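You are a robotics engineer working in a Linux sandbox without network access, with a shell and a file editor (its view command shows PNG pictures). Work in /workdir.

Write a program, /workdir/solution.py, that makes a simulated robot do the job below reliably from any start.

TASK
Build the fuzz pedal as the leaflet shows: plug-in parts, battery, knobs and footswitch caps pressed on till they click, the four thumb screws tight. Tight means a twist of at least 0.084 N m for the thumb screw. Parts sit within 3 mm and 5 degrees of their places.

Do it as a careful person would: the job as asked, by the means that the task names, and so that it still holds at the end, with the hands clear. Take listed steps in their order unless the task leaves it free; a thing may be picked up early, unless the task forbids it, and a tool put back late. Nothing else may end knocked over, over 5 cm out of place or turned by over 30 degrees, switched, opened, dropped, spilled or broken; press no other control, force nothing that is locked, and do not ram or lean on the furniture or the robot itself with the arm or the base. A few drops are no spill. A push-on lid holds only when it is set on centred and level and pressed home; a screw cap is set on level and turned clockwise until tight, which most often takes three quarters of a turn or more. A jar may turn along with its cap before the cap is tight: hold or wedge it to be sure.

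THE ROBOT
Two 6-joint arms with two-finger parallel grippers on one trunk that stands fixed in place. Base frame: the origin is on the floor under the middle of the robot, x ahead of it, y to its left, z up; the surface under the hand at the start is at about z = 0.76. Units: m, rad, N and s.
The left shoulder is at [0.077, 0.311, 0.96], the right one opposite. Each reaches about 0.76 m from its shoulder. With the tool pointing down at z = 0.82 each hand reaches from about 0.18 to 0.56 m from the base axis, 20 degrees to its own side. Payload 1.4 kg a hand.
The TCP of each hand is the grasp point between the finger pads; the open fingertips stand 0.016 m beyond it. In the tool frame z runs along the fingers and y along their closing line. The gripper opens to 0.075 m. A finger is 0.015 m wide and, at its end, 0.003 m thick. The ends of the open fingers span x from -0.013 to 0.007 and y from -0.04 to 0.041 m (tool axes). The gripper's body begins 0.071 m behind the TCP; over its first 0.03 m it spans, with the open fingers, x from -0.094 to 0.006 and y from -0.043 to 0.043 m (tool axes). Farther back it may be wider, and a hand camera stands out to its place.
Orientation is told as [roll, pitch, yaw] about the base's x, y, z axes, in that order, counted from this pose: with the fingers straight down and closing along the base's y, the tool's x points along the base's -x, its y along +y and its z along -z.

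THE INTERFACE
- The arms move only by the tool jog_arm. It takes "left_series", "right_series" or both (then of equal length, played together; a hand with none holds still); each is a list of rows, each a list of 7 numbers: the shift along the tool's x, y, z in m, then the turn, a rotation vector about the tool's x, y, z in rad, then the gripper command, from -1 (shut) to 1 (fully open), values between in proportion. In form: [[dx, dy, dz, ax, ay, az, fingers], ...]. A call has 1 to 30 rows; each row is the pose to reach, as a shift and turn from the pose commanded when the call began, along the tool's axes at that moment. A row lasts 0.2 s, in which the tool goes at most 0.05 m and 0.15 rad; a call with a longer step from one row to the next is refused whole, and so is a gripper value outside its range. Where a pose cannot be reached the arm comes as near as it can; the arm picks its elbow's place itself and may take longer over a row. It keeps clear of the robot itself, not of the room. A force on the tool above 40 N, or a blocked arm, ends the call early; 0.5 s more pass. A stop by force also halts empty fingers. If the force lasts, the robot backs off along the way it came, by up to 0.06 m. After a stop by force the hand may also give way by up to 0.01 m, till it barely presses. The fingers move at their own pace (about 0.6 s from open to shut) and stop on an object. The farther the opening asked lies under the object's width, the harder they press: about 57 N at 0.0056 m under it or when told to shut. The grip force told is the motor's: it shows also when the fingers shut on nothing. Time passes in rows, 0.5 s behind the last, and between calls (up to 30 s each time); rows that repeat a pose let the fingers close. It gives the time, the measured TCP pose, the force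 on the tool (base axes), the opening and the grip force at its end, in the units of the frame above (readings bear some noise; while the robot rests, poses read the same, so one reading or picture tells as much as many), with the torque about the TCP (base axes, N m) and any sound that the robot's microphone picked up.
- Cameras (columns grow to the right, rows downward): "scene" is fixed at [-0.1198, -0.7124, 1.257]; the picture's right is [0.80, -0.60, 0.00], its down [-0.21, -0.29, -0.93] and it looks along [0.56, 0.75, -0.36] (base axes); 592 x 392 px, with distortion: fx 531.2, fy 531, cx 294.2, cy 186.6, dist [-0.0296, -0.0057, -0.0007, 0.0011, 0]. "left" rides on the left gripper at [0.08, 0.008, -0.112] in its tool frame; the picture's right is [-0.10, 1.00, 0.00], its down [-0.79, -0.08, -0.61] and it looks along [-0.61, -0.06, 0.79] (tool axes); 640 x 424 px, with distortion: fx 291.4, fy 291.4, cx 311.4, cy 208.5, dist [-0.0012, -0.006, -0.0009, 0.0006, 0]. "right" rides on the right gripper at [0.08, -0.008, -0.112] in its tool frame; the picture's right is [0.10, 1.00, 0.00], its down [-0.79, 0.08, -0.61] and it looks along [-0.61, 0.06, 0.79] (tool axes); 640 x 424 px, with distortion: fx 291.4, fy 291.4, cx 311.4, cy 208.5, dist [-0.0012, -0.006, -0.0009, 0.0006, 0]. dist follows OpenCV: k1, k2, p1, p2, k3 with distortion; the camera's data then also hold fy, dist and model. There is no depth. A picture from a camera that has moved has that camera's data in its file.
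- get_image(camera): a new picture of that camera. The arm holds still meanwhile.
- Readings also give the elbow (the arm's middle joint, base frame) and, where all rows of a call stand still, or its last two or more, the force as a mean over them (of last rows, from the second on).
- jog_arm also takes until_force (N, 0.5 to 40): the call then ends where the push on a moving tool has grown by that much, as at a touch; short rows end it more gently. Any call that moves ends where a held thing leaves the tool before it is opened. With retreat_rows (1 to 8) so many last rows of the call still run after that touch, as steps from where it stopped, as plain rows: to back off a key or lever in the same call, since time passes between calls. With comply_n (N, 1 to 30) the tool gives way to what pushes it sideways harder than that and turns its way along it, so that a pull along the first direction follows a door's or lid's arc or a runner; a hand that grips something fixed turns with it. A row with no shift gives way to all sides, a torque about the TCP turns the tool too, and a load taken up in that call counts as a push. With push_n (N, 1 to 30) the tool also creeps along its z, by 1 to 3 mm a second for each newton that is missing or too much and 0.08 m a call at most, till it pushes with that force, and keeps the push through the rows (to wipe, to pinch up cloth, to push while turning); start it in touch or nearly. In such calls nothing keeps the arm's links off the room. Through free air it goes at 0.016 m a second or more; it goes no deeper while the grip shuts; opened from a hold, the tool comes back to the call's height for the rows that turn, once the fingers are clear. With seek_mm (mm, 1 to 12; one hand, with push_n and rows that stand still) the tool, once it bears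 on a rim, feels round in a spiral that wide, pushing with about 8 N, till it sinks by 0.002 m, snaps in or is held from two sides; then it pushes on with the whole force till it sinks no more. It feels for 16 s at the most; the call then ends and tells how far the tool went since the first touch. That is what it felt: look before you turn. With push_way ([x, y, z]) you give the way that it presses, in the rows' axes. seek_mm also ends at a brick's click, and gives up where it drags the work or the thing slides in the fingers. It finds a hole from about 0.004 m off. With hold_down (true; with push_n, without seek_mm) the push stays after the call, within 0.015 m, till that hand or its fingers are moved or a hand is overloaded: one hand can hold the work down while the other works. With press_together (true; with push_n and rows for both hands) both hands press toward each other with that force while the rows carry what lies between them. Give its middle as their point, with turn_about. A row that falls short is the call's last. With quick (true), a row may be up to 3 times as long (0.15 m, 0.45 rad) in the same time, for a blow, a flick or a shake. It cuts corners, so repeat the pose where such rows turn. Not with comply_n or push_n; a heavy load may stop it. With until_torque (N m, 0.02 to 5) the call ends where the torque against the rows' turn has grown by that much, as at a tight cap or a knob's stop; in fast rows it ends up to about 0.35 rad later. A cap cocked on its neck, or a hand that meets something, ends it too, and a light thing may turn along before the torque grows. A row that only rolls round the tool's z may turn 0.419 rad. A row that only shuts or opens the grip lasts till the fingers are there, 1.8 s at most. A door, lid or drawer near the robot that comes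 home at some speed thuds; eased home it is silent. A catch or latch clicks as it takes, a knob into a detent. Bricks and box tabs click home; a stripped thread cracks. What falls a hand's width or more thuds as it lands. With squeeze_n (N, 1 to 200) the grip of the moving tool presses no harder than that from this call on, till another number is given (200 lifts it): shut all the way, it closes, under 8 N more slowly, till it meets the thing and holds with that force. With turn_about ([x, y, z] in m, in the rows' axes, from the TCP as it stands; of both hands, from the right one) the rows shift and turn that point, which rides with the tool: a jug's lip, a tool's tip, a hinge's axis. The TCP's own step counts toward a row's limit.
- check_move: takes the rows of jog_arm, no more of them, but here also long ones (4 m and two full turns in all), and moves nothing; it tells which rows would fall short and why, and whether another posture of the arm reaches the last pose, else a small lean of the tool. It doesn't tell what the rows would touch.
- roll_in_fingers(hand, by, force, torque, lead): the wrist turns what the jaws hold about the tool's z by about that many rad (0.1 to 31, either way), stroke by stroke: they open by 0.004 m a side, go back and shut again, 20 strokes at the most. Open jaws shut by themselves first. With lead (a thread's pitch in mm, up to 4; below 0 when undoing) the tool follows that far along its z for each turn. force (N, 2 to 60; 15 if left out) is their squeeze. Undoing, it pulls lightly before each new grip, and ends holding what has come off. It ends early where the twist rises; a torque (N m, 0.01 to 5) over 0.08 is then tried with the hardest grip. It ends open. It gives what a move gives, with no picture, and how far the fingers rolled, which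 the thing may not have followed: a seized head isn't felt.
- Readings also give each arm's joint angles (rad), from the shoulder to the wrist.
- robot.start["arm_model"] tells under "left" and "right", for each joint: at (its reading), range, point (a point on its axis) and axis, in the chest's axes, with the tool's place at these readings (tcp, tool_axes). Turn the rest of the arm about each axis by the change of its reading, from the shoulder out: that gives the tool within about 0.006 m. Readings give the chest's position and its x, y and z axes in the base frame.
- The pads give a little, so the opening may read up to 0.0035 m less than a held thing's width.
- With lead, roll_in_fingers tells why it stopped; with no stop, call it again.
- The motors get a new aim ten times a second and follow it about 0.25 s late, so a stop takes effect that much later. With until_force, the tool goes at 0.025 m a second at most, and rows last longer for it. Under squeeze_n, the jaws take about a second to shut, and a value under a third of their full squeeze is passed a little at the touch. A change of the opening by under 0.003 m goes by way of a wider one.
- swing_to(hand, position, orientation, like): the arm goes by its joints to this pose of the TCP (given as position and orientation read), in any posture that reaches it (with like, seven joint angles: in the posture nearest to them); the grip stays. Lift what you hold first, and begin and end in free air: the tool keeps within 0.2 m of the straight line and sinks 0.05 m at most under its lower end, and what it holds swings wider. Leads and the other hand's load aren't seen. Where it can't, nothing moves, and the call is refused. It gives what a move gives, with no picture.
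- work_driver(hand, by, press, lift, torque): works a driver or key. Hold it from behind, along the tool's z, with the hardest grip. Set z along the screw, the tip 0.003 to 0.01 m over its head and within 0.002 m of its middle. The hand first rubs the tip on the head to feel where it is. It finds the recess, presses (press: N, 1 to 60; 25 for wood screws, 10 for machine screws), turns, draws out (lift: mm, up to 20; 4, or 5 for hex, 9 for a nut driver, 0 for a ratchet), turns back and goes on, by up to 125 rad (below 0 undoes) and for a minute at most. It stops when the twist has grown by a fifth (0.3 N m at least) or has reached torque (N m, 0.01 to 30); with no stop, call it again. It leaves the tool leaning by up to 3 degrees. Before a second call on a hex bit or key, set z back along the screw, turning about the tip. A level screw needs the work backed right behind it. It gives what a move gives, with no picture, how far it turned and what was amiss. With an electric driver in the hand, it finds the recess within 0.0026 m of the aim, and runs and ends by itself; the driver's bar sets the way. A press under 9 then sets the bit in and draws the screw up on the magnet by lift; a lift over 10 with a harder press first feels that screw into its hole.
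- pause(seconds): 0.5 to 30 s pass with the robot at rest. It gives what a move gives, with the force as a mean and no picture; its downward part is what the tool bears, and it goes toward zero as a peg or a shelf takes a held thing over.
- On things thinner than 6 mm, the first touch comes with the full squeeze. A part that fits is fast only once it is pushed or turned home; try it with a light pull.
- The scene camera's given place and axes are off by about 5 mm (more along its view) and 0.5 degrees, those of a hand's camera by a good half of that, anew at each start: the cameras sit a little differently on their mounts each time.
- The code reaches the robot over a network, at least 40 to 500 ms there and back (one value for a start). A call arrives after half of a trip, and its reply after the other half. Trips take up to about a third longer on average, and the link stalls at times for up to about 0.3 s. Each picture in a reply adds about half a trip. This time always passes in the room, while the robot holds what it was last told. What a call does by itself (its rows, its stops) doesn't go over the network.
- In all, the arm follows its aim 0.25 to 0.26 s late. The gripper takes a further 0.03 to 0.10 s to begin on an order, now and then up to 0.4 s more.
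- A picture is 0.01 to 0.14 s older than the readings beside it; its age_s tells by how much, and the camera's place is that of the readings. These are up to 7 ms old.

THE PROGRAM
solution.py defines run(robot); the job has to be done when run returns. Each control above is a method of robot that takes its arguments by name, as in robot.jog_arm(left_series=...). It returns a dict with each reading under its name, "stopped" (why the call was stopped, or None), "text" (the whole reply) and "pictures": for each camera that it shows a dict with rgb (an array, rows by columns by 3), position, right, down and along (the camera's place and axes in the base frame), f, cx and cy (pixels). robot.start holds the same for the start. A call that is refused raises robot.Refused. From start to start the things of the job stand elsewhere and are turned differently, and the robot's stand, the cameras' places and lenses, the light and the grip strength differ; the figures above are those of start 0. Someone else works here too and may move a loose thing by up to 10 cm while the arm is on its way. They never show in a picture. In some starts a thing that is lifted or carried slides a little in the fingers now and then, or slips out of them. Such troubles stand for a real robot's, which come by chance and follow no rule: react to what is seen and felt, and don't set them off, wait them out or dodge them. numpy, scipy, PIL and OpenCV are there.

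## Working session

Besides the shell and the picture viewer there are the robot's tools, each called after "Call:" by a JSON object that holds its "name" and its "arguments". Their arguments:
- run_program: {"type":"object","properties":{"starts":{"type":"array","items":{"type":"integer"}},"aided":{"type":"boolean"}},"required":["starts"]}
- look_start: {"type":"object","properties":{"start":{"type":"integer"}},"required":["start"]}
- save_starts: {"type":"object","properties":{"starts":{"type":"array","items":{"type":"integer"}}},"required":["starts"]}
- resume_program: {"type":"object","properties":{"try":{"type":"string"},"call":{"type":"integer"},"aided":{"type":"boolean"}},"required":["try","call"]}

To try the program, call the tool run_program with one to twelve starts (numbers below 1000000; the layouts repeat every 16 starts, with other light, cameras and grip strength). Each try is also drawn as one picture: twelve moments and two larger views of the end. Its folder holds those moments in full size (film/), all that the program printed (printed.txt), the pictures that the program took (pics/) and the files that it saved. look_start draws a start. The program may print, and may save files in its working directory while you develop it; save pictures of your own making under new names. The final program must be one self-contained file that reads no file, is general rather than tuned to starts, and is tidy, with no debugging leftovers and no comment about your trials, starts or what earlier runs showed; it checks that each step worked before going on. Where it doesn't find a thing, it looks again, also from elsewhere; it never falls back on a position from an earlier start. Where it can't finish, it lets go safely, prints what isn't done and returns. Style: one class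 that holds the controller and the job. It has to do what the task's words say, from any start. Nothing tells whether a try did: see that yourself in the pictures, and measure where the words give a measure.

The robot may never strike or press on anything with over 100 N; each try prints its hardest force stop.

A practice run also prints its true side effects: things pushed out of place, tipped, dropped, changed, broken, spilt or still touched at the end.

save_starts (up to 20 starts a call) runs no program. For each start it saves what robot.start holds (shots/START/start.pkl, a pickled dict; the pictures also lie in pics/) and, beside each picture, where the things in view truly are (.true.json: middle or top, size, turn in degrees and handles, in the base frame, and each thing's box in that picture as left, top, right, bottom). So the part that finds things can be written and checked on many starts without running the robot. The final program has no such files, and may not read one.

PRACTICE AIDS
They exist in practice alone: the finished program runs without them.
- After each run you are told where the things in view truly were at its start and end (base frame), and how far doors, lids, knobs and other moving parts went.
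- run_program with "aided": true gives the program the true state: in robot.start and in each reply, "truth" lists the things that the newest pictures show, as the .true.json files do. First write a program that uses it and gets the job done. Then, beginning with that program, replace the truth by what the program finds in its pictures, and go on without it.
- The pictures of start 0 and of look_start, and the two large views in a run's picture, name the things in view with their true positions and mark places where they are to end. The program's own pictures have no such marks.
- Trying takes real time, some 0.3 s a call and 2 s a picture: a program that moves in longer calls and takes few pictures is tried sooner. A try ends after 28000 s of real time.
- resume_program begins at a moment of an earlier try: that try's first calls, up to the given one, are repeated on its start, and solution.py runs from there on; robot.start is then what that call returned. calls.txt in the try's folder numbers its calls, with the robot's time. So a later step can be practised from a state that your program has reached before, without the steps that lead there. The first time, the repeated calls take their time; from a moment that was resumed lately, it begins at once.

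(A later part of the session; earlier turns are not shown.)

Call:
{"name": "run_program", "arguments": {"starts": [67,76,78,75,77,69,72,66]}}

```text
start 67: the program ran to its end; ended at 63 s after 33 calls; force stops 0; side effects: none; picture: runs/027_start67/film.png
truly, at the start (base frame, m): circuit board middle [0.618, 0.178, 0.817], turned -90.0 degrees; pedal face panel middle [0.606, -0.218, 0.805], turned -90.0 degrees; transistor middle [0.473, 0.18, 0.793], turned -140.0 degrees; transistor middle [0.538, 0.167, 0.793], turned 104.0 degrees; capacitor middle [0.564, 0.151, 0.795], turned 32.0 degrees; capacitor middle [0.463, 0.101, 0.791], turned -77.0 degrees; amplifier chip middle [0.625, 0.261, 0.791], turned -164.0 degrees; relay middle [0.592, 0.1, 0.794], turned -109.0 degrees; pedal battery middle [0.538, 0.218, 0.795], turned -86.0 degrees; thumb screw middle [0.477, -0.146, 0.796], turned -180.0 degrees; thumb screw middle [0.477, -0.194, 0.796], turned -180.0 degrees; thumb screw middle [0.463, -0.221, 0.795], turned 92.0 degrees; thumb screw middle [0.477, -0.29, 0.796], turned -180.0 degrees; pedal knob middle [0.516, -0.146, 0.794], turned -90.0 degrees; pedal knob middle [0.516, -0.218, 0.794], turned -40.0 degrees; pedal knob middle [0.516, -0.29, 0.794], turned 10.0 degrees
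truly, at the end (base frame, m): circuit board middle [0.618, 0.178, 0.817], turned -90.0 degrees; pedal face panel middle [0.606, -0.218, 0.805], turned -90.0 degrees; transistor middle [0.473, 0.18, 0.793], turned -140.0 degrees; transistor middle [0.538, 0.167, 0.793], turned 104.0 degrees; capacitor middle [0.564, 0.151, 0.795], turned 32.0 degrees; capacitor middle [0.463, 0.101, 0.791], turned -77.0 degrees; amplifier chip middle [0.625, 0.261, 0.791], turned -164.0 degrees; relay middle [0.592, 0.1, 0.794], turned -109.0 degrees; pedal battery middle [0.538, 0.218, 0.795], turned -86.0 degrees; thumb screw middle [0.477, -0.146, 0.796], turned -180.0 degrees; thumb screw middle [0.477, -0.194, 0.796], turned -180.0 degrees; thumb screw middle [0.463, -0.221, 0.795], turned 92.0 degrees; thumb screw middle [0.477, -0.29, 0.796], turned -180.0 degrees; pedal knob middle [0.516, -0.146, 0.794], turned -90.0 degrees; pedal knob middle [0.516, -0.218, 0.794], turned -40.0 degrees; pedal knob middle [0.516, -0.29, 0.794], turned 10.0 degrees
left 790 [618.76 182.78 796.2 ] yaw -0.2 tilt 0.1 True | right 791 [ 587.85 -215.74  800.91] yaw -0.4 tilt 0.4 True |

start 76: the program ran to its end; ended at 67 s after 33 calls; force stops 0; side effects: none; picture: runs/027_start76/film.png
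truly, at the start (base frame, m): circuit board middle [0.618, 0.178, 0.817], turned -90.0 degrees; pedal face panel middle [0.606, -0.218, 0.805], turned -90.0 degrees; transistor middle [0.474, 0.208, 0.793], turned 50.0 degrees; transistor middle [0.575, 0.09, 0.793], turned -80.0 degrees; capacitor middle [0.544, 0.167, 0.795], turned -107.0 degrees; capacitor middle [0.485, 0.155, 0.795], turned -83.0 degrees; amplifier chip middle [0.577, 0.266, 0.791], turned 167.0 degrees; relay middle [0.64, 0.096, 0.794], turned 104.0 degrees; pedal battery middle [0.538, 0.218, 0.795], turned -86.0 degrees; thumb screw middle [0.477, -0.146, 0.796], turned -180.0 degrees; thumb screw middle [0.477, -0.194, 0.796], turned -180.0 degrees; thumb screw middle [0.477, -0.242, 0.796], turned -180.0 degrees; thumb screw middle [0.477, -0.29, 0.796], turned -180.0 degrees; pedal knob middle [0.516, -0.146, 0.794], turned -90.0 degrees; pedal knob middle [0.516, -0.218, 0.794], turned -40.0 degrees; pedal knob middle [0.516, -0.29, 0.794], turned 10.0 degrees
truly, at the end (base frame, m): circuit board middle [0.618, 0.178, 0.817], turned -90.0 degrees; pedal face panel middle [0.606, -0.218, 0.805], turned -90.0 degrees; transistor middle [0.474, 0.208, 0.793], turned 50.0 degrees; transistor middle [0.575, 0.09, 0.793], turned -80.0 degrees; capacitor middle [0.544, 0.167, 0.795], turned -107.0 degrees; capacitor middle [0.485, 0.155, 0.795], turned -83.0 degrees; amplifier chip middle [0.577, 0.266, 0.791], turned 167.0 degrees; relay middle [0.64, 0.096, 0.794], turned 104.0 degrees; pedal battery middle [0.538, 0.218, 0.795], turned -86.0 degrees; thumb screw middle [0.477, -0.146, 0.796], turned -180.0 degrees; thumb screw middle [0.477, -0.194, 0.796], turned -180.0 degrees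; thumb screw middle [0.477, -0.242, 0.796], turned -180.0 degrees; thumb screw middle [0.477, -0.29, 0.796], turned -180.0 degrees; pedal knob middle [0.516, -0.146, 0.794], turned -90.0 degrees; pedal knob middle [0.516, -0.218, 0.794], turned -40.0 degrees; pedal knob middle [0.516, -0.29, 0.794], turned 10.0 degrees
left 794 [627.86 181.05 797.39] yaw 0.6 tilt 0.0 True | right 800 [ 637.64 -216.48  799.12] yaw -0.2 tilt 0.1 True |

start 78: the program ran to its end; ended at 59 s after 33 calls; force stops 0; side effects: none; picture: runs/027_start78/film.png
truly, at the start (base frame, m): circuit board middle [0.618, 0.178, 0.817], turned -90.0 degrees; pedal face panel middle [0.606, -0.218, 0.805], turned -90.0 degrees; transistor middle [0.502, 0.249, 0.793], turned 22.0 degrees; transistor middle [0.489, 0.144, 0.794], turned -90.0 degrees; capacitor middle [0.514, 0.108, 0.795], turned -119.0 degrees; capacitor middle [0.489, 0.174, 0.796], turned -168.0 degrees; amplifier chip middle [0.583, 0.093, 0.791], turned 177.0 degrees; relay middle [0.645, 0.265, 0.794], turned -174.0 degrees; pedal battery middle [0.538, 0.218, 0.795], turned -86.0 degrees; thumb screw middle [0.477, -0.146, 0.796], turned 180.0 degrees; thumb screw middle [0.465, -0.202, 0.795], turned -128.0 degrees; thumb screw middle [0.477, -0.242, 0.796], turned 180.0 degrees; thumb screw middle [0.477, -0.29, 0.796], turned 180.0 degrees; pedal knob middle [0.516, -0.146, 0.794], turned -90.0 degrees; pedal knob middle [0.516, -0.218, 0.794], turned -40.0 degrees; pedal knob middle [0.516, -0.29, 0.794], turned 10.0 degrees
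truly, at the end (base frame, m): circuit board middle [0.618, 0.178, 0.817], turned -90.0 degrees; pedal face panel middle [0.606, -0.218, 0.805], turned -90.0 degrees; transistor middle [0.502, 0.249, 0.793], turned 22.0 degrees; transistor middle [0.489, 0.144, 0.794], turned -90.0 degrees; capacitor middle [0.514, 0.108, 0.795], turned -119.0 degrees; capacitor middle [0.489, 0.174, 0.796], turned -168.0 degrees; amplifier chip middle [0.583, 0.093, 0.791], turned 177.0 degrees; relay middle [0.645, 0.265, 0.794], turned -174.0 degrees; pedal battery middle [0.538, 0.218, 0.795], turned -86.0 degrees; thumb screw middle [0.477, -0.146, 0.796], turned 180.0 degrees; thumb screw middle [0.465, -0.202, 0.795], turned -128.0 degrees; thumb screw middle [0.477, -0.242, 0.796], turned 180.0 degrees; thumb screw middle [0.477, -0.29, 0.796], turned 180.0 degrees; pedal knob middle [0.516, -0.146, 0.794], turned -90.0 degrees; pedal knob middle [0.516, -0.218, 0.794], turned -40.0 degrees; pedal knob middle [0.516, -0.29, 0.794], turned 10.0 degrees
left 797 [646.03 178.77 797.73] yaw 0.3 tilt 0.0 True | right 796 [ 609.31 -227.62  801.65] yaw -0.6 tilt 0.1 True |

start 75: the program ran to its end; ended at 62 s after 33 calls; force stops 0; side effects: none; picture: runs/027_start75/film.png
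truly, at the start (base frame, m): circuit board middle [0.619, 0.147, 0.817], turned 88.0 degrees; pedal face panel middle [0.596, -0.208, 0.805], turned -90.0 degrees; transistor middle [0.615, 0.236, 0.793], turned -164.0 degrees; transistor middle [0.489, 0.144, 0.794], turned -90.0 degrees; capacitor middle [0.559, 0.091, 0.795], turned -122.0 degrees; capacitor middle [0.521, 0.119, 0.795], turned 103.0 degrees; amplifier chip middle [0.655, 0.234, 0.791], turned 102.0 degrees; relay middle [0.548, 0.163, 0.794], turned 95.0 degrees; pedal battery middle [0.536, 0.228, 0.795], turned -162.0 degrees; thumb screw middle [0.466, -0.137, 0.796], turned -180.0 degrees; thumb screw middle [0.467, -0.185, 0.796], turned -180.0 degrees; thumb screw middle [0.467, -0.233, 0.796], turned -180.0 degrees; thumb screw middle [0.467, -0.281, 0.796], turned -180.0 degrees; pedal knob middle [0.505, -0.136, 0.794], turned -90.0 degrees; pedal knob middle [0.506, -0.208, 0.794], turned -40.0 degrees; pedal knob middle [0.506, -0.28, 0.794], turned 10.0 degrees
truly, at the end (base frame, m): circuit board middle [0.619, 0.147, 0.817], turned 88.0 degrees; pedal face panel middle [0.596, -0.208, 0.805], turned -90.0 degrees; transistor middle [0.615, 0.236, 0.793], turned -164.0 degrees; transistor middle [0.489, 0.144, 0.794], turned -90.0 degrees; capacitor middle [0.559, 0.091, 0.795], turned -122.0 degrees; capacitor middle [0.521, 0.119, 0.795], turned 103.0 degrees; amplifier chip middle [0.655, 0.234, 0.791], turned 102.0 degrees; relay middle [0.548, 0.163, 0.794], turned 95.0 degrees; pedal battery middle [0.536, 0.228, 0.795], turned -162.0 degrees; thumb screw middle [0.466, -0.137, 0.796], turned -180.0 degrees; thumb screw middle [0.467, -0.185, 0.796], turned -180.0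 degrees; thumb screw middle [0.467, -0.233, 0.796], turned -180.0 degrees; thumb screw middle [0.467, -0.281, 0.796], turned -180.0 degrees; pedal knob middle [0.505, -0.136, 0.794], turned -90.0 degrees; pedal knob middle [0.506, -0.208, 0.794], turned -40.0 degrees; pedal knob middle [0.506, -0.28, 0.794], turned 10.0 degrees
left 792 [608.83 145.38 797.38] yaw 178.3 tilt 0.1 True | right 795 [ 593.65 -201.69  799.54] yaw 0.2 tilt 0.1 True |

start 77: the program ran to its end; ended at 60 s after 33 calls; force stops 0; side effects: none; picture: runs/027_start77/film.png
truly, at the start (base frame, m): circuit board middle [0.618, 0.178, 0.817], turned -90.0 degrees; pedal face panel middle [0.602, -0.214, 0.805], turned -90.0 degrees; transistor middle [0.562, 0.13, 0.793], turned -99.0 degrees; transistor middle [0.624, 0.094, 0.793], turned -31.0 degrees; capacitor middle [0.635, 0.262, 0.795], turned 59.0 degrees; capacitor middle [0.655, 0.092, 0.795], turned 73.0 degrees; amplifier chip middle [0.502, 0.089, 0.791], turned -22.0 degrees; relay middle [0.56, 0.246, 0.794], turned -17.0 degrees; pedal battery middle [0.497, 0.236, 0.799], turned -36.0 degrees; thumb screw middle [0.474, -0.142, 0.796], turned 180.0 degrees; thumb screw middle [0.476, -0.178, 0.795], turned 49.0 degrees; thumb screw middle [0.46, -0.215, 0.795], turned -158.0 degrees; thumb screw middle [0.461, -0.3, 0.795], turned -162.0 degrees; pedal knob middle [0.513, -0.142, 0.794], turned -90.0 degrees; pedal knob middle [0.512, -0.214, 0.794], turned -40.0 degrees; pedal knob middle [0.464, -0.256, 0.794], turned -99.0 degrees
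truly, at the end (base frame, m): circuit board middle [0.618, 0.178, 0.817], turned -90.0 degrees; pedal face panel middle [0.602, -0.214, 0.805], turned -90.0 degrees; transistor middle [0.562, 0.13, 0.793], turned -99.0 degrees; transistor middle [0.624, 0.094, 0.793], turned -31.0 degrees; capacitor middle [0.635, 0.262, 0.795], turned 59.0 degrees; capacitor middle [0.655, 0.092, 0.795], turned 73.0 degrees; amplifier chip middle [0.502, 0.089, 0.791], turned -22.0 degrees; relay middle [0.56, 0.246, 0.794], turned -17.0 degrees; pedal battery middle [0.497, 0.236, 0.799], turned -36.0 degrees; thumb screw middle [0.474, -0.142, 0.796], turned 180.0 degrees; thumb screw middle [0.476, -0.178, 0.795], turned 49.0 degrees; thumb screw middle [0.46, -0.215, 0.795], turned -158.0 degrees; thumb screw middle [0.461, -0.3, 0.795], turned -162.0 degrees; pedal knob middle [0.513, -0.142, 0.794], turned -90.0 degrees; pedal knob middle [0.512, -0.214, 0.794], turned -40.0 degrees; pedal knob middle [0.464, -0.256, 0.794], turned -99.0 degrees
left 790 [609.65 174.57 796.86] yaw -0.2 tilt 0.0 True | right 794 [ 596.98 -214.76  801.22] yaw -0.7 tilt 0.2 True |

start 69: the program ran to its end; ended at 58 s after 33 calls; force stops 0; side effects: none; picture: runs/027_start69/film.png
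truly, at the start (base frame, m): circuit board middle [0.618, 0.178, 0.817], turned -90.0 degrees; pedal face panel middle [0.593, -0.21, 0.805], turned -89.0 degrees; transistor middle [0.521, 0.102, 0.793], turned -74.0 degrees; capacitor middle [0.493, 0.264, 0.795], turned 156.0 degrees; amplifier chip middle [0.488, 0.114, 0.798], turned -99.0 degrees; relay middle [0.561, 0.131, 0.794], turned 30.0 degrees; pedal battery middle [0.538, 0.218, 0.795], turned -86.0 degrees; thumb screw middle [0.463, -0.14, 0.796], turned -179.0 degrees; thumb screw middle [0.464, -0.188, 0.796], turned -179.0 degrees; thumb screw middle [0.464, -0.236, 0.796], turned -179.0 degrees; thumb screw middle [0.465, -0.284, 0.796], turned -179.0 degrees; pedal knob middle [0.502, -0.139, 0.794], turned -89.0 degrees; pedal knob middle [0.503, -0.211, 0.794], turned -39.0 degrees; pedal knob middle [0.504, -0.283, 0.794], turned 11.0 degrees; footswitch cap middle [0.502, -0.175, 0.791], turned -89.0 degrees; footswitch cap middle [0.503, -0.247, 0.791], turned -89.0 degrees
truly, at the end (base frame, m): circuit board middle [0.618, 0.178, 0.817], turned -90.0 degrees; pedal face panel middle [0.593, -0.21, 0.805], turned -89.0 degrees; transistor middle [0.525, 0.172, 0.793], turned -65.0 degrees; transistor middle [0.521, 0.102, 0.793], turned -74.0 degrees; capacitor middle [0.493, 0.264, 0.795], turned 156.0 degrees; amplifier chip middle [0.488, 0.114, 0.798], turned -99.0 degrees; relay middle [0.561, 0.131, 0.794], turned 30.0 degrees; pedal battery middle [0.538, 0.218, 0.795], turned -86.0 degrees; thumb screw middle [0.463, -0.14, 0.796], turned -179.0 degrees; thumb screw middle [0.464, -0.188, 0.796], turned -179.0 degrees; thumb screw middle [0.464, -0.236, 0.796], turned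 -179.0 degrees; thumb screw middle [0.465, -0.284, 0.796], turned -179.0 degrees; pedal knob middle [0.502, -0.139, 0.794], turned -89.0 degrees; pedal knob middle [0.503, -0.211, 0.794], turned -39.0 degrees; pedal knob middle [0.504, -0.283, 0.794], turned 11.0 degrees; footswitch cap middle [0.502, -0.175, 0.791], turned -89.0 degrees
left 789 [607.59 186.62 797.52] yaw 0.4 tilt 0.1 True | right 795 [ 588.21 -208.11  801.2 ] yaw 0.3 tilt 0.2 True |

start 72: the program ran to its end; ended at 58 s after 33 calls; force stops 0; side effects: none; picture: runs/027_start72/film.png
truly, at the start (base frame, m): circuit board middle [0.618, 0.178, 0.817], turned -90.0 degrees; pedal face panel middle [0.606, -0.218, 0.805], turned -90.0 degrees; transistor middle [0.558, 0.169, 0.793], turned -127.0 degrees; transistor middle [0.538, 0.094, 0.793], turned 93.0 degrees; capacitor middle [0.489, 0.212, 0.796], turned -90.0 degrees; capacitor middle [0.505, 0.099, 0.795], turned 67.0 degrees; amplifier chip middle [0.468, 0.166, 0.791], turned 110.0 degrees; relay middle [0.516, 0.164, 0.794], turned -15.0 degrees; pedal battery middle [0.538, 0.218, 0.795], turned -86.0 degrees; thumb screw middle [0.477, -0.146, 0.796], turned 180.0 degrees; thumb screw middle [0.467, -0.206, 0.795], turned 27.0 degrees; thumb screw middle [0.477, -0.242, 0.796], turned 180.0 degrees; thumb screw middle [0.477, -0.29, 0.796], turned 180.0 degrees; pedal knob middle [0.516, -0.146, 0.794], turned -90.0 degrees; pedal knob middle [0.516, -0.218, 0.794], turned -40.0 degrees; pedal knob middle [0.516, -0.29, 0.794], turned 10.0 degrees
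truly, at the end (base frame, m): circuit board middle [0.618, 0.178, 0.817], turned -90.0 degrees; pedal face panel middle [0.606, -0.218, 0.805], turned -90.0 degrees; transistor middle [0.558, 0.169, 0.793], turned -127.0 degrees; transistor middle [0.538, 0.094, 0.793], turned 93.0 degrees; capacitor middle [0.489, 0.212, 0.796], turned -90.0 degrees; capacitor middle [0.505, 0.099, 0.795], turned 67.0 degrees; amplifier chip middle [0.468, 0.166, 0.791], turned 110.0 degrees; relay middle [0.516, 0.164, 0.794], turned -15.0 degrees; pedal battery middle [0.538, 0.218, 0.795], turned -86.0 degrees; thumb screw middle [0.477, -0.146, 0.796], turned 180.0 degrees; thumb screw middle [0.467, -0.206, 0.795], turned 27.0 degrees; thumb screw middle [0.477, -0.242, 0.796], turned 180.0 degrees; thumb screw middle [0.477, -0.29, 0.796], turned 180.0 degrees; pedal knob middle [0.516, -0.146, 0.794], turned -90.0 degrees; pedal knob middle [0.516, -0.218, 0.794], turned -40.0 degrees; pedal knob middle [0.516, -0.29, 0.794], turned 10.0 degrees
left 790 [605.61 180.54 796.44] yaw 0.2 tilt 0.0 True | right 792 [ 591.43 -218.1   799.15] yaw -0.8 tilt 0.2 True |

start 66: the program ran to its end; ended at 71 s after 33 calls; force stops 0; side effects: none; picture: runs/027_start66/film.png
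truly, at the start (base frame, m): circuit board middle [0.618, 0.178, 0.817], turned -90.0 degrees; pedal face panel middle [0.606, -0.218, 0.805], turned -90.0 degrees; transistor middle [0.489, 0.246, 0.794], turned -90.0 degrees; transistor middle [0.489, 0.144, 0.794], turned -90.0 degrees; capacitor middle [0.555, 0.09, 0.795], turned 70.0 degrees; capacitor middle [0.609, 0.106, 0.795], turned -58.0 degrees; amplifier chip middle [0.645, 0.264, 0.791], turned -127.0 degrees; relay middle [0.538, 0.13, 0.795], turned -90.0 degrees; pedal battery middle [0.536, 0.232, 0.795], turned -40.0 degrees; thumb screw middle [0.477, -0.146, 0.796], turned -180.0 degrees; thumb screw middle [0.477, -0.194, 0.796], turned -180.0 degrees; thumb screw middle [0.477, -0.242, 0.796], turned -180.0 degrees; thumb screw middle [0.477, -0.29, 0.796], turned -180.0 degrees; pedal knob middle [0.516, -0.146, 0.794], turned -90.0 degrees; pedal knob middle [0.516, -0.218, 0.794], turned -40.0 degrees; pedal knob middle [0.516, -0.29, 0.794], turned 10.0 degrees
truly, at the end (base frame, m): circuit board middle [0.618, 0.178, 0.817], turned -90.0 degrees; pedal face panel middle [0.606, -0.218, 0.805], turned -90.0 degrees; transistor middle [0.489, 0.246, 0.794], turned -90.0 degrees; transistor middle [0.489, 0.144, 0.794], turned -90.0 degrees; capacitor middle [0.555, 0.09, 0.795], turned 70.0 degrees; capacitor middle [0.609, 0.106, 0.795], turned -58.0 degrees; amplifier chip middle [0.645, 0.264, 0.791], turned -127.0 degrees; relay middle [0.538, 0.13, 0.795], turned -90.0 degrees; pedal battery middle [0.536, 0.232, 0.795], turned -40.0 degrees; thumb screw middle [0.477, -0.146, 0.796], turned -180.0 degrees; thumb screw middle [0.477, -0.194, 0.796], turned -180.0 degrees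; thumb screw middle [0.477, -0.242, 0.796], turned -180.0 degrees; thumb screw middle [0.477, -0.29, 0.796], turned -180.0 degrees; pedal knob middle [0.516, -0.146, 0.794], turned -90.0 degrees; pedal knob middle [0.516, -0.218, 0.794], turned -40.0 degrees; pedal knob middle [0.516, -0.29, 0.794], turned 10.0 degrees
left 794 [629.47 174.96 797.52] yaw 0.1 tilt 0.1 True | right 793 [ 598.42 -222.06  800.15] yaw -1.0 tilt 0.2 True |
```

```bash
cd /workdir/dev; sed -i "s#02\[4-6\]_start\*#027_start*#" s4.py; python3 s4.py; (python3 s5.py '027*right' > /tmp/r1.txt 2>&1 &  python3 s5.py '027*left' > /tmp/r2.txt 2>&1; wait); cat /tmp/r1.txt /tmp/r2.txt; python3 - <<'EOF'
from s5 import *
ims=[]
for n in ('67','76','78','75','77','69'):
    b,h=load(f'/workdir/sv/027_start{n}_right.pkl'); b.find_plate(h); ims.append(overlay(b,b.views[-1],[h.plate],2.0,'auto',pad=20))
tile(ims,3,'/workdir/v/n4.png')
EOF
```

```text
16
027_start66_right  [panel 1 z793] +73/312/3 +67/327/2 +60/305/2 +67/87/2 +69/96/2 +70/187/3 +70/111/3 [ tray 1 z786] z800 y-1 [ 0.1 -1.  -0.   1.7  1.4  1.6] 8s
027_start67_right  [panel 1 z791] +72/310/2 +69/330/2 +61/311/3 +65/80/3 +68/61/2 +57/163/6 +70/96/3 [ tray 1 z785] z801 y-0 [-0.  -0.  -1.1  5.2 -0.7  1. ] 7s
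027_start69_right  [panel 1 z795] +70/311/3 +66/325/1 +60/295/2 +68/70/3 +78/56/1 +62/157/3 +73/94/3 [ tray 1 z786] z801 y0 [ 0.  -0.9 -0.2  0.7 -0.   3.1] 8s
027_start72_right  [panel 1 z792] +70/309/2 +69/317/1 +56/277/3 +68/47/2 +72/51/1 +65/139/3 +75/61/3 [ tray 1 z784] z799 y-1 [ 0.2 -0.6 -0.3  3.8  0.9  4.6] 8s
027_start75_right  [panel 1 z795] +71/308/2 +67/321/1 +61/288/2 +72/54/2 +74/56/2 +64/140/3 +73/81/3 [ tray 1 z785] z800 y0 [-0.  -1.1  0.3 -0.5 -1.2  3.4] 9s
027_start76_right  [panel 1 z800] +73/300/3 +73/320/2 +65/310/2 +78/52/2 +75/56/1 +69/140/4 +79/86/1 [ tray 1 z785] z799 y-0 [-0.2 -0.6 -2.2 -5.2  0.1  2. ] 9s
027_start77_right  [panel 1 z794] +67/312/3 +60/328/2 +55/296/2 +65/69/1 +60/90/3 +57/199/4 +64/111/3 [ tray 1 z786] z801 y-1 [-0.  -0.9 -0.1  1.1  0.4  2.7] 7s
027_start78_right  [panel 1 z796] +69/306/1 +66/333/3 +61/293/2 +61/108/2 +68/77/1 +65/148/3 +75/95/2 [ tray 1 z787] z802 y-1 [-0.  -1.2 -0.3 -0.9  2.3 -2.3] 8s
027_start66_left   [board 1 z794] +58/462/1 +56/486/2 +54/333/2 +68/128/1 +71/153/1 +69/271/1 +67/131/1 [ tray 1 z786] z798 y0 [ 0.1 -1.  -0.6 -2.6  0.9 -2.3] 7s
027_start67_left   [board 1 z790] +54/467/2 +55/496/1 +50/353/2 +63/206/2 +65/229/2 +58/364/2 +62/185/2 [ tray 1 z785] z796 y-0 [ 0.1 -1.1  0.3 -1.1 -0.8  2.9] 5s
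027_start69_left   [board 1 z789] +53/462/1 +57/497/2 +49/348/2 +59/315/1 +58/298/2 +52/421/3 +59/252/2 [ tray 1 z786] z798 y0 [ 0.1 -0.8 -0.   1.9 -1.7  3.1] 5s
027_start72_left   [board 1 z790] +58/469/1 +60/485/2 +52/340/1 +63/226/2 +66/201/2 +63/351/3 +64/150/2 [ tray 1 z785] z796 y0 [ 0.1 -1.   0.3  2.  -0.3  1.6] 6s
027_start75_left   [board 1 z792] +60/480/1 +53/445/2 +55/313/1 +54/212/2 +49/144/2 +53/331/1 +47/151/1 [ tray 1 z785] z797 y178 [ 0.1 -1.   0.3  1.6  1.2  2.9] 6s
027_start76_left   [board 1 z794] +58/476/1 +59/485/1 +55/334/2 +67/267/2 +66/229/1 +63/339/1 +65/231/1 [ tray 1 z786] z797 y1 [ 0.1 -1.1 -0.4 -2.5 -1.1 -2.1] 6s
027_start77_left   [board 1 z790] +57/467/2 +57/486/2 +54/316/1 +68/179/1 +70/153/2 +65/290/2 +67/148/1 [ tray 1 z786] z797 y-0 [-0.  -1.   0.1  1.   0.7 -1.2] 6s
027_start78_left   [board 1 z797] +58/466/1 +58/502/2 +55/355/3 +68/221/3 +69/159/2 +62/362/2 +68/140/1 [ tray 1 z786] z798 y0 [ 0.  -0.3 -2.3 -4.2 -0.8  0.5] 6s
```

View /workdir/v/n4.png

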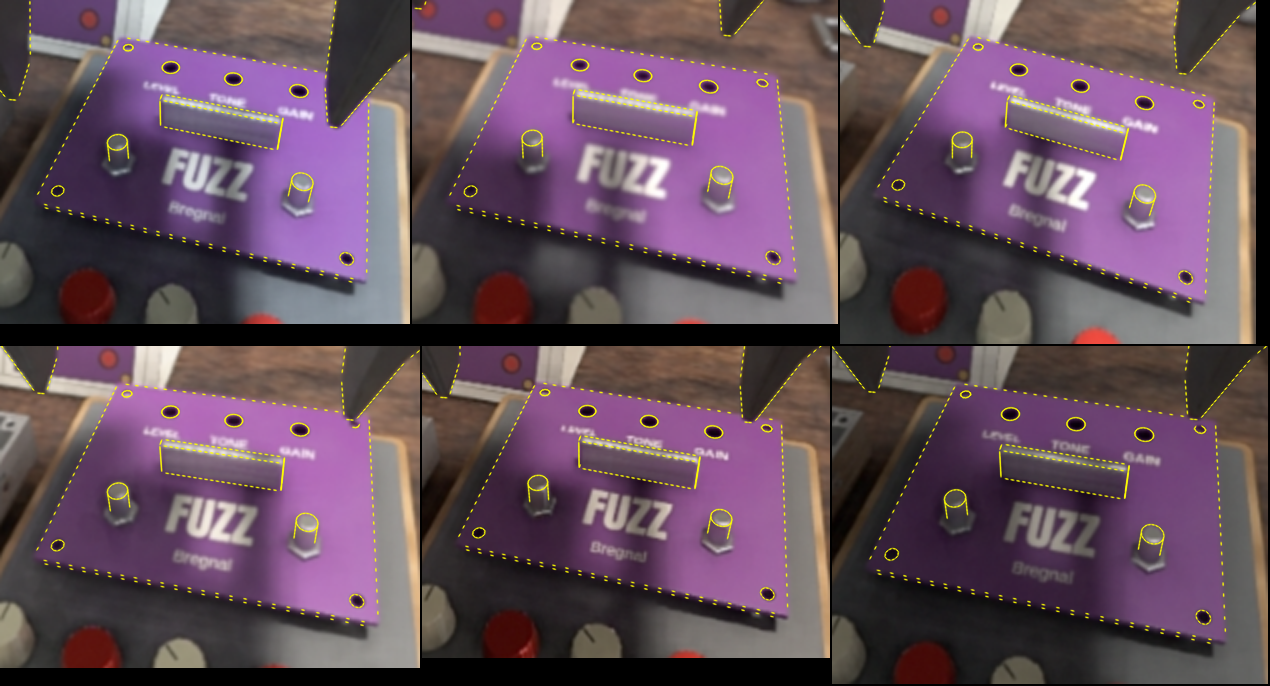

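```bash
cd /workdir/dev; cat s3.py; python3 s3.py 2>&1 | tail -30; python3 steps.py ../runs/026_start50 5 2>/dev/null | head -40 || true; grep -n "chip" ../runs/024_start2/log.txt | head -20
```

```text
from runner import *
import glob
f=sorted(glob.glob('/workdir/runs/026_start50/ck*.pkl'),key=lambda f:int(f.split('ck')[-1][:-4]))[-1]
b=thaw(f); h=b.left; t=next(t for t in h.parts if t.name=='chip'); print(ps(t.pose),ps(h.tray.pose),b.estimate[h.slot][:6]/DEG)
G=grips_for('chip'); maps=b.height_maps(t)
for dx,dyaw in((0,0),(0,10),(0,20),(0,-10),(0,-20),(-5,0),(-10,0),(-20,0)):
    P=shifted(t.pose@frame(rotation=about_z(dyaw*DEG)),(dx*MM,0,0.5*MM)); T=P@G.poses; J=joints_for(h.arm,T); room=joint_room(h.arm,J); lean=np.arccos(-T[:,2,2])/DEG
    R=b.rate_places(h,G,True,[P],maps,9*MM)[0]
    ok=(lean<61); i=np.argmax(np.where(ok,room,-9))
    print(dx,dyaw,'best room',room[i].round(2),'lean',lean[i].round(),J[i],'n room>0.07',(ok&(room>0.07)).sum(),sorted(set(lean[ok&(room>0.07)].round().tolist())),'feasible',np.isfinite(R).sum(),sorted(set(lean[np.isfinite(R)].round().tolist())))
print(h.arm.limits)
[659.07 263.2  780.82] yaw 143.9 tilt 1.2 [576.68 174.92 782.66] yaw 0.3 tilt 0.1 [ 0.34 -0.12  0.13 -3.26  0.9  -2.53]
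0 0 best room 0.87 lean 59.0 [0.08 0.95 1.27 0.03 0.59 0.42] n room>0.07 398 [36.0, 38.0, 44.0, 51.0, 53.0, 59.0, 60.0] feasible 0 []
0 10 best room 0.98 lean 59.0 [ 0.04  0.91  1.38 -0.11  0.42  0.28] n room>0.07 245 [36.0, 44.0, 51.0, 59.0] feasible 0 []
0 20 best room 1.04 lean 59.0 [-0.    0.88  1.44 -0.19  0.23  0.16] n room>0.07 257 [29.0, 37.0, 44.0, 52.0, 59.0] feasible 0 []
0 -10 best room 0.71 lean 59.0 [0.11 1.01 1.11 0.23 0.75 0.6 ] n room>0.07 392 [36.0, 44.0, 45.0, 51.0, 53.0, 59.0, 60.0] feasible 9 [45.0]
0 -20 best room 0.8 lean 60.0 [-0.23  0.98  1.2   0.1  -0.69 -0.48] n room>0.07 404 [37.0, 44.0, 45.0, 51.0, 52.0, 59.0, 60.0] feasible 52 [37.0, 45.0]
-5 0 best room 0.9 lean 59.0 [0.08 0.93 1.3  0.01 0.59 0.43] n room>0.07 411 [36.0, 38.0, 44.0, 51.0, 53.0, 59.0, 60.0] feasible 0 []
-10 0 best room 0.93 lean 59.0 [ 0.08  0.92  1.33 -0.01  0.59  0.43] n room>0.07 472 [30.0, 36.0, 38.0, 44.0, 45.0, 51.0, 53.0, 59.0, 60.0] feasible 10 [30.0]
-20 0 best room 0.95 lean 59.0 [0.07 0.88 1.36 0.01 0.59 0.42] n room>0.07 659 [23.0, 29.0, 30.0, 36.0, 38.0, 44.0, 45.0, 51.0, 53.0, 59.0, 60.0] feasible 26 [30.0, 45.0]
[[-3.02  2.58]
 [-1.54  2.06]
 [-0.21  2.81]
 [-1.3   1.78]
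 [-1.54  1.54]
 [-2.06  2.06]]
 172 ===== install left chip cpu 47
 181 cand chip -3 s0.34 c0.19 [464.4 225.5 769.2] t180 [-4, -17, -35]
 181 NOT THERE
 187 cand chip 10 s0.28 c0.53 [461.5 228.8 758.6] t0 [8, -1, -1]
 187 props chip 10 v0.58 [464.0 228.8] t0
 193 cand chip -15 s0.20 c0.17 [463.4 227.0 757.8] t2 [-15, -15, -16]
 193 NOT THERE
 207 outline parts tray True [576.12 175.46 784.32] yaw 0.3 tilt 0.0
 207 cand chip 3 s0.50 c0.44 [658.1 262.4 783.9] t0 [3, 2, 0]
 207 props chip
 213 cand chip -5 s0.30 c0.12 [487.2 335.5 769.1] t179 [-6, -7, -7]
 213 props chip
 219 cand chip 1 s0.31 c0.13 [500.8 176.0 794.8] t179 [-2, -4, -4]
 219 props chip
 225 cand chip -1 s0.61 c0.13 [508.0 176.7 786.9] t70 [-2, -3, -4]
 225 props chip
 231 cand chip 4 s0.57 c0.16 [500.4 176.4 785.8] t1 [4, 1, 1]
 231 props chip
 237 cand chip -9 s0.24 c0.06 [597.8 424.6 761.5] t70 [-9, -10, -10]
 237 props chip
 243 cand chip -2 s0.21 c0.33 [501.0 450.5 759.4] t0 [-3, -5, -5]
 243 props chip
 249 cand chip 13 s0.43 c0.74 [658.7 262.8 783.1] t0 [12, 12, 7]
 249 props chip 13 v0.70 [659.1 260.5] t0
 255 cand chip 19 s0.55 c0.69 [658.9 263.5 782.3] t1 [18, 17, 16]
Setback: the chip lies where it cannot be gripped.
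 255 RECOVER None 74.7
 264 sits True [-0.6 0.3 -0.4][0.1 0.0 -0.0] board s0.62 n315 u2.1 ; board s0.61 n412 u1.6
 270 cand chip 13 s0.55 c0.70 [659.0 263.6 781.1] t0 [11, 10, 9]
 276 cand chip 29 s0.52 c0.71 [658.6 263.4 781.6] t1 [28, 27, 27]
Setback: the chip lies where it cannot be gripped.
 276 RECOVER None 74.7
 285 sits True [-1.4 0.5 0.4][0.1 -0.1 0.3] board s0.61 n404 u1.0 ; board s0.61 n314 u2.7
 291 cand chip 18 s0.59 c0.71 [658.7 263.0 780.9] t1 [18, 17, 15]
Setback: the chip lies where it cannot be gripped.
 291 RECOVER None 74.7
 300 sits True [-1.4 0.5 0.3][0.3 -0.2 0.3] board s0.61 n407 u1.3 ; board s0.61 n313 u2.3
 306 cand chip 23 s0.62 c0.70 [659.0 262.9 780.8] t1 [23, 21, 21]
Setback: the chip lies where it cannot be gripped.
 306 RECOVER None 74.7
8:  16 cand chip 5 s0.47 c0.59 [654.5 261.2 786.9] t0 [5, 5, 5]
```

```bash
cd /workdir/dev; cat > t26.py <<'EOF'
from runner import *
import glob
f=sorted(glob.glob('/workdir/runs/026_start50/ck*.pkl'),key=lambda f:int(f.split('ck')[-1][:-4]))[-1]
b=thaw(f); h=b.left
for o in h.parts:
    if not o.fitted and o.name!='battery': o.pose=None
t=next(t for t in h.parts if t.name=='chip'); G=grips_for('chip')
jr=prog.joint_room
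def jr2(arm,j):
    room=np.minimum(j-arm.limits[:,0],arm.limits[:,1]-j); return np.minimum(room.min(-1),j[...,2]-0.18)
T0=h.tray.pose.copy()
for gx in (0,14):
  b.put(h.tray,b.table,shifted(T0,(gx*MM,0,0)),doubt(1,1,1,1)); maps=b.height_maps(t)
  for (x,y) in ((0.09,0.085),(0.082,0.088),(0.09,0.04),(0.09,0),(0.09,-0.085),(0.05,0.085),(0,0.085),(-0.09,0.085),(-0.09,-0.085)):
    rows=[]
    for fn in (jr,jr2):
        prog.joint_room=fn; s=''
        for yaw in range(0,180,10):
            P=frame(apply(h.tray.pose,(x,y,0.0005)),about_z(yaw*DEG))
            s+='#' if np.isfinite(b.rate_places(h,G,True,[P],maps,6*MM)[0]).any() else '.'
        rows.append(s)
    print(gx,x,y,*rows)
EOF
time python3 t26.py; python3 - <<'EOF'
import glob,cv2,numpy as np,os
ims=[]
for k in range(16):
    f=glob.glob(f'/workdir/shots/{k}/pics/*scene.png')
    if f: ims.append(cv2.resize(cv2.imread(f[0])[60:330,60:592],None,fx=0.72,fy=0.72))
print(len(ims))
if len(ims)==16: cv2.imwrite('/workdir/v/n5.png',np.vstack([np.hstack(ims[i:i+4]) for i in range(0,16,4)]))
EOF
```

```text
0 0.09 0.085 .####.....####.... .#####..#######...
0 0.082 0.088 .#####...######... .#####...######...
0 0.09 0.04 ..###......###.... ..###......###....
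0 0.09 0 #####.########.### #####.########.###
0 0.09 -0.085 ################## ##################
0 0.05 0.085 ################.. ################.#
0 0 0.085 ################## ##################
0 -0.09 0.085 ################## ##################
0 -0.09 -0.085 ################## ##################
14 0.09 0.085 .####.....####.... .####.....####....
14 0.082 0.088 .####.....####.... .#####...######...
14 0.09 0.04 ..##.......##..... ..##.......##.....
14 0.09 0 ###....#####....## #####.########.###
14 0.09 -0.085 #.#..#####.#..#### ##################
14 0.05 0.085 .#####..#######... #######.########..
14 0 0.085 ################## ##################
14 -0.09 0.085 ################## ##################
14 -0.09 -0.085 ################## ##################
16
real	0m21.560s
user	0m19.722s
sys	0m1.570s
```

View /workdir/v/n5.png

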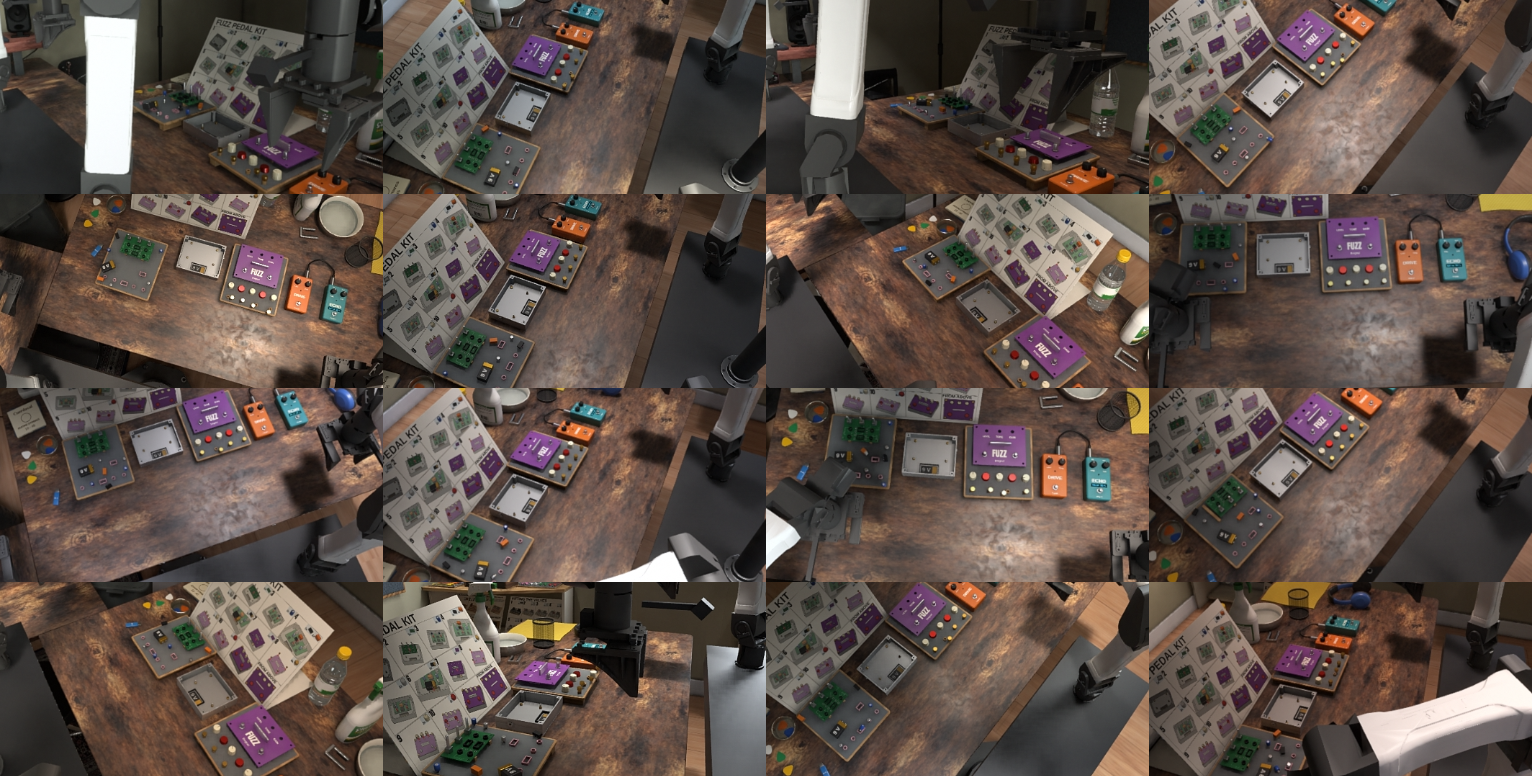

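```bash
cd /workdir/dev; python3 - <<'EOF'
import glob,cv2,numpy as np,json
ims=[]
for r in ('026_start50','026_start55','026_start62','026_start49'):
    fs=sorted(glob.glob(f'/workdir/runs/{r}/pics/*left.png'))
    ims.append(cv2.imread(fs[6])[::-1,::-1]); 
cv2.imwrite('/workdir/v/n6.png',np.vstack([np.hstack(ims[:2]),np.hstack(ims[2:])]))
import collections
for f in glob.glob('/workdir/shots/[4-9]/pics/*.true.json'):
    t=json.load(open(f)); t=t['things'] if isinstance(t,dict) else t
    for x in t:
        if x['centre'][1]>0.28: print(f[15:17],x['name'],x['centre'],x.get('size'))
EOF
sed -i 's/^T0=h.tray.pose.copy()/T0=h.tray.pose.copy(); prog.NEIGHBOURS=np.minimum(NEIGHBOURS,(9,9,0.008))/' t26.py; python3 t26.py
```

```text
4/ relay [0.443, 0.281, 0.794] [0.02, 0.011, 0.017]
4/ relay [0.443, 0.281, 0.794] [0.02, 0.011, 0.017]
4/ relay [0.443, 0.281, 0.794] [0.02, 0.011, 0.017]
0 0.09 0.085 ################## ##################
0 0.082 0.088 ################## ##################
0 0.09 0.04 ..###......###.... ..###......###....
0 0.09 0 ################## ##################
0 0.09 -0.085 ################## ##################
0 0.05 0.085 ################## ##################
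0 0 0.085 ################## ##################
0 -0.09 0.085 ################## ##################
0 -0.09 -0.085 ################## ##################
14 0.09 0.085 ################## ##################
14 0.082 0.088 ################## ##################
14 0.09 0.04 ..###......##..... ..###......##.....
14 0.09 0 ###.########.##### ##################
14 0.09 -0.085 #.#..#####.#..#### ##################
14 0.05 0.085 ################## ##################
14 0 0.085 ################## ##################
14 -0.09 0.085 ################## ##################
14 -0.09 -0.085 ################## ##################
```

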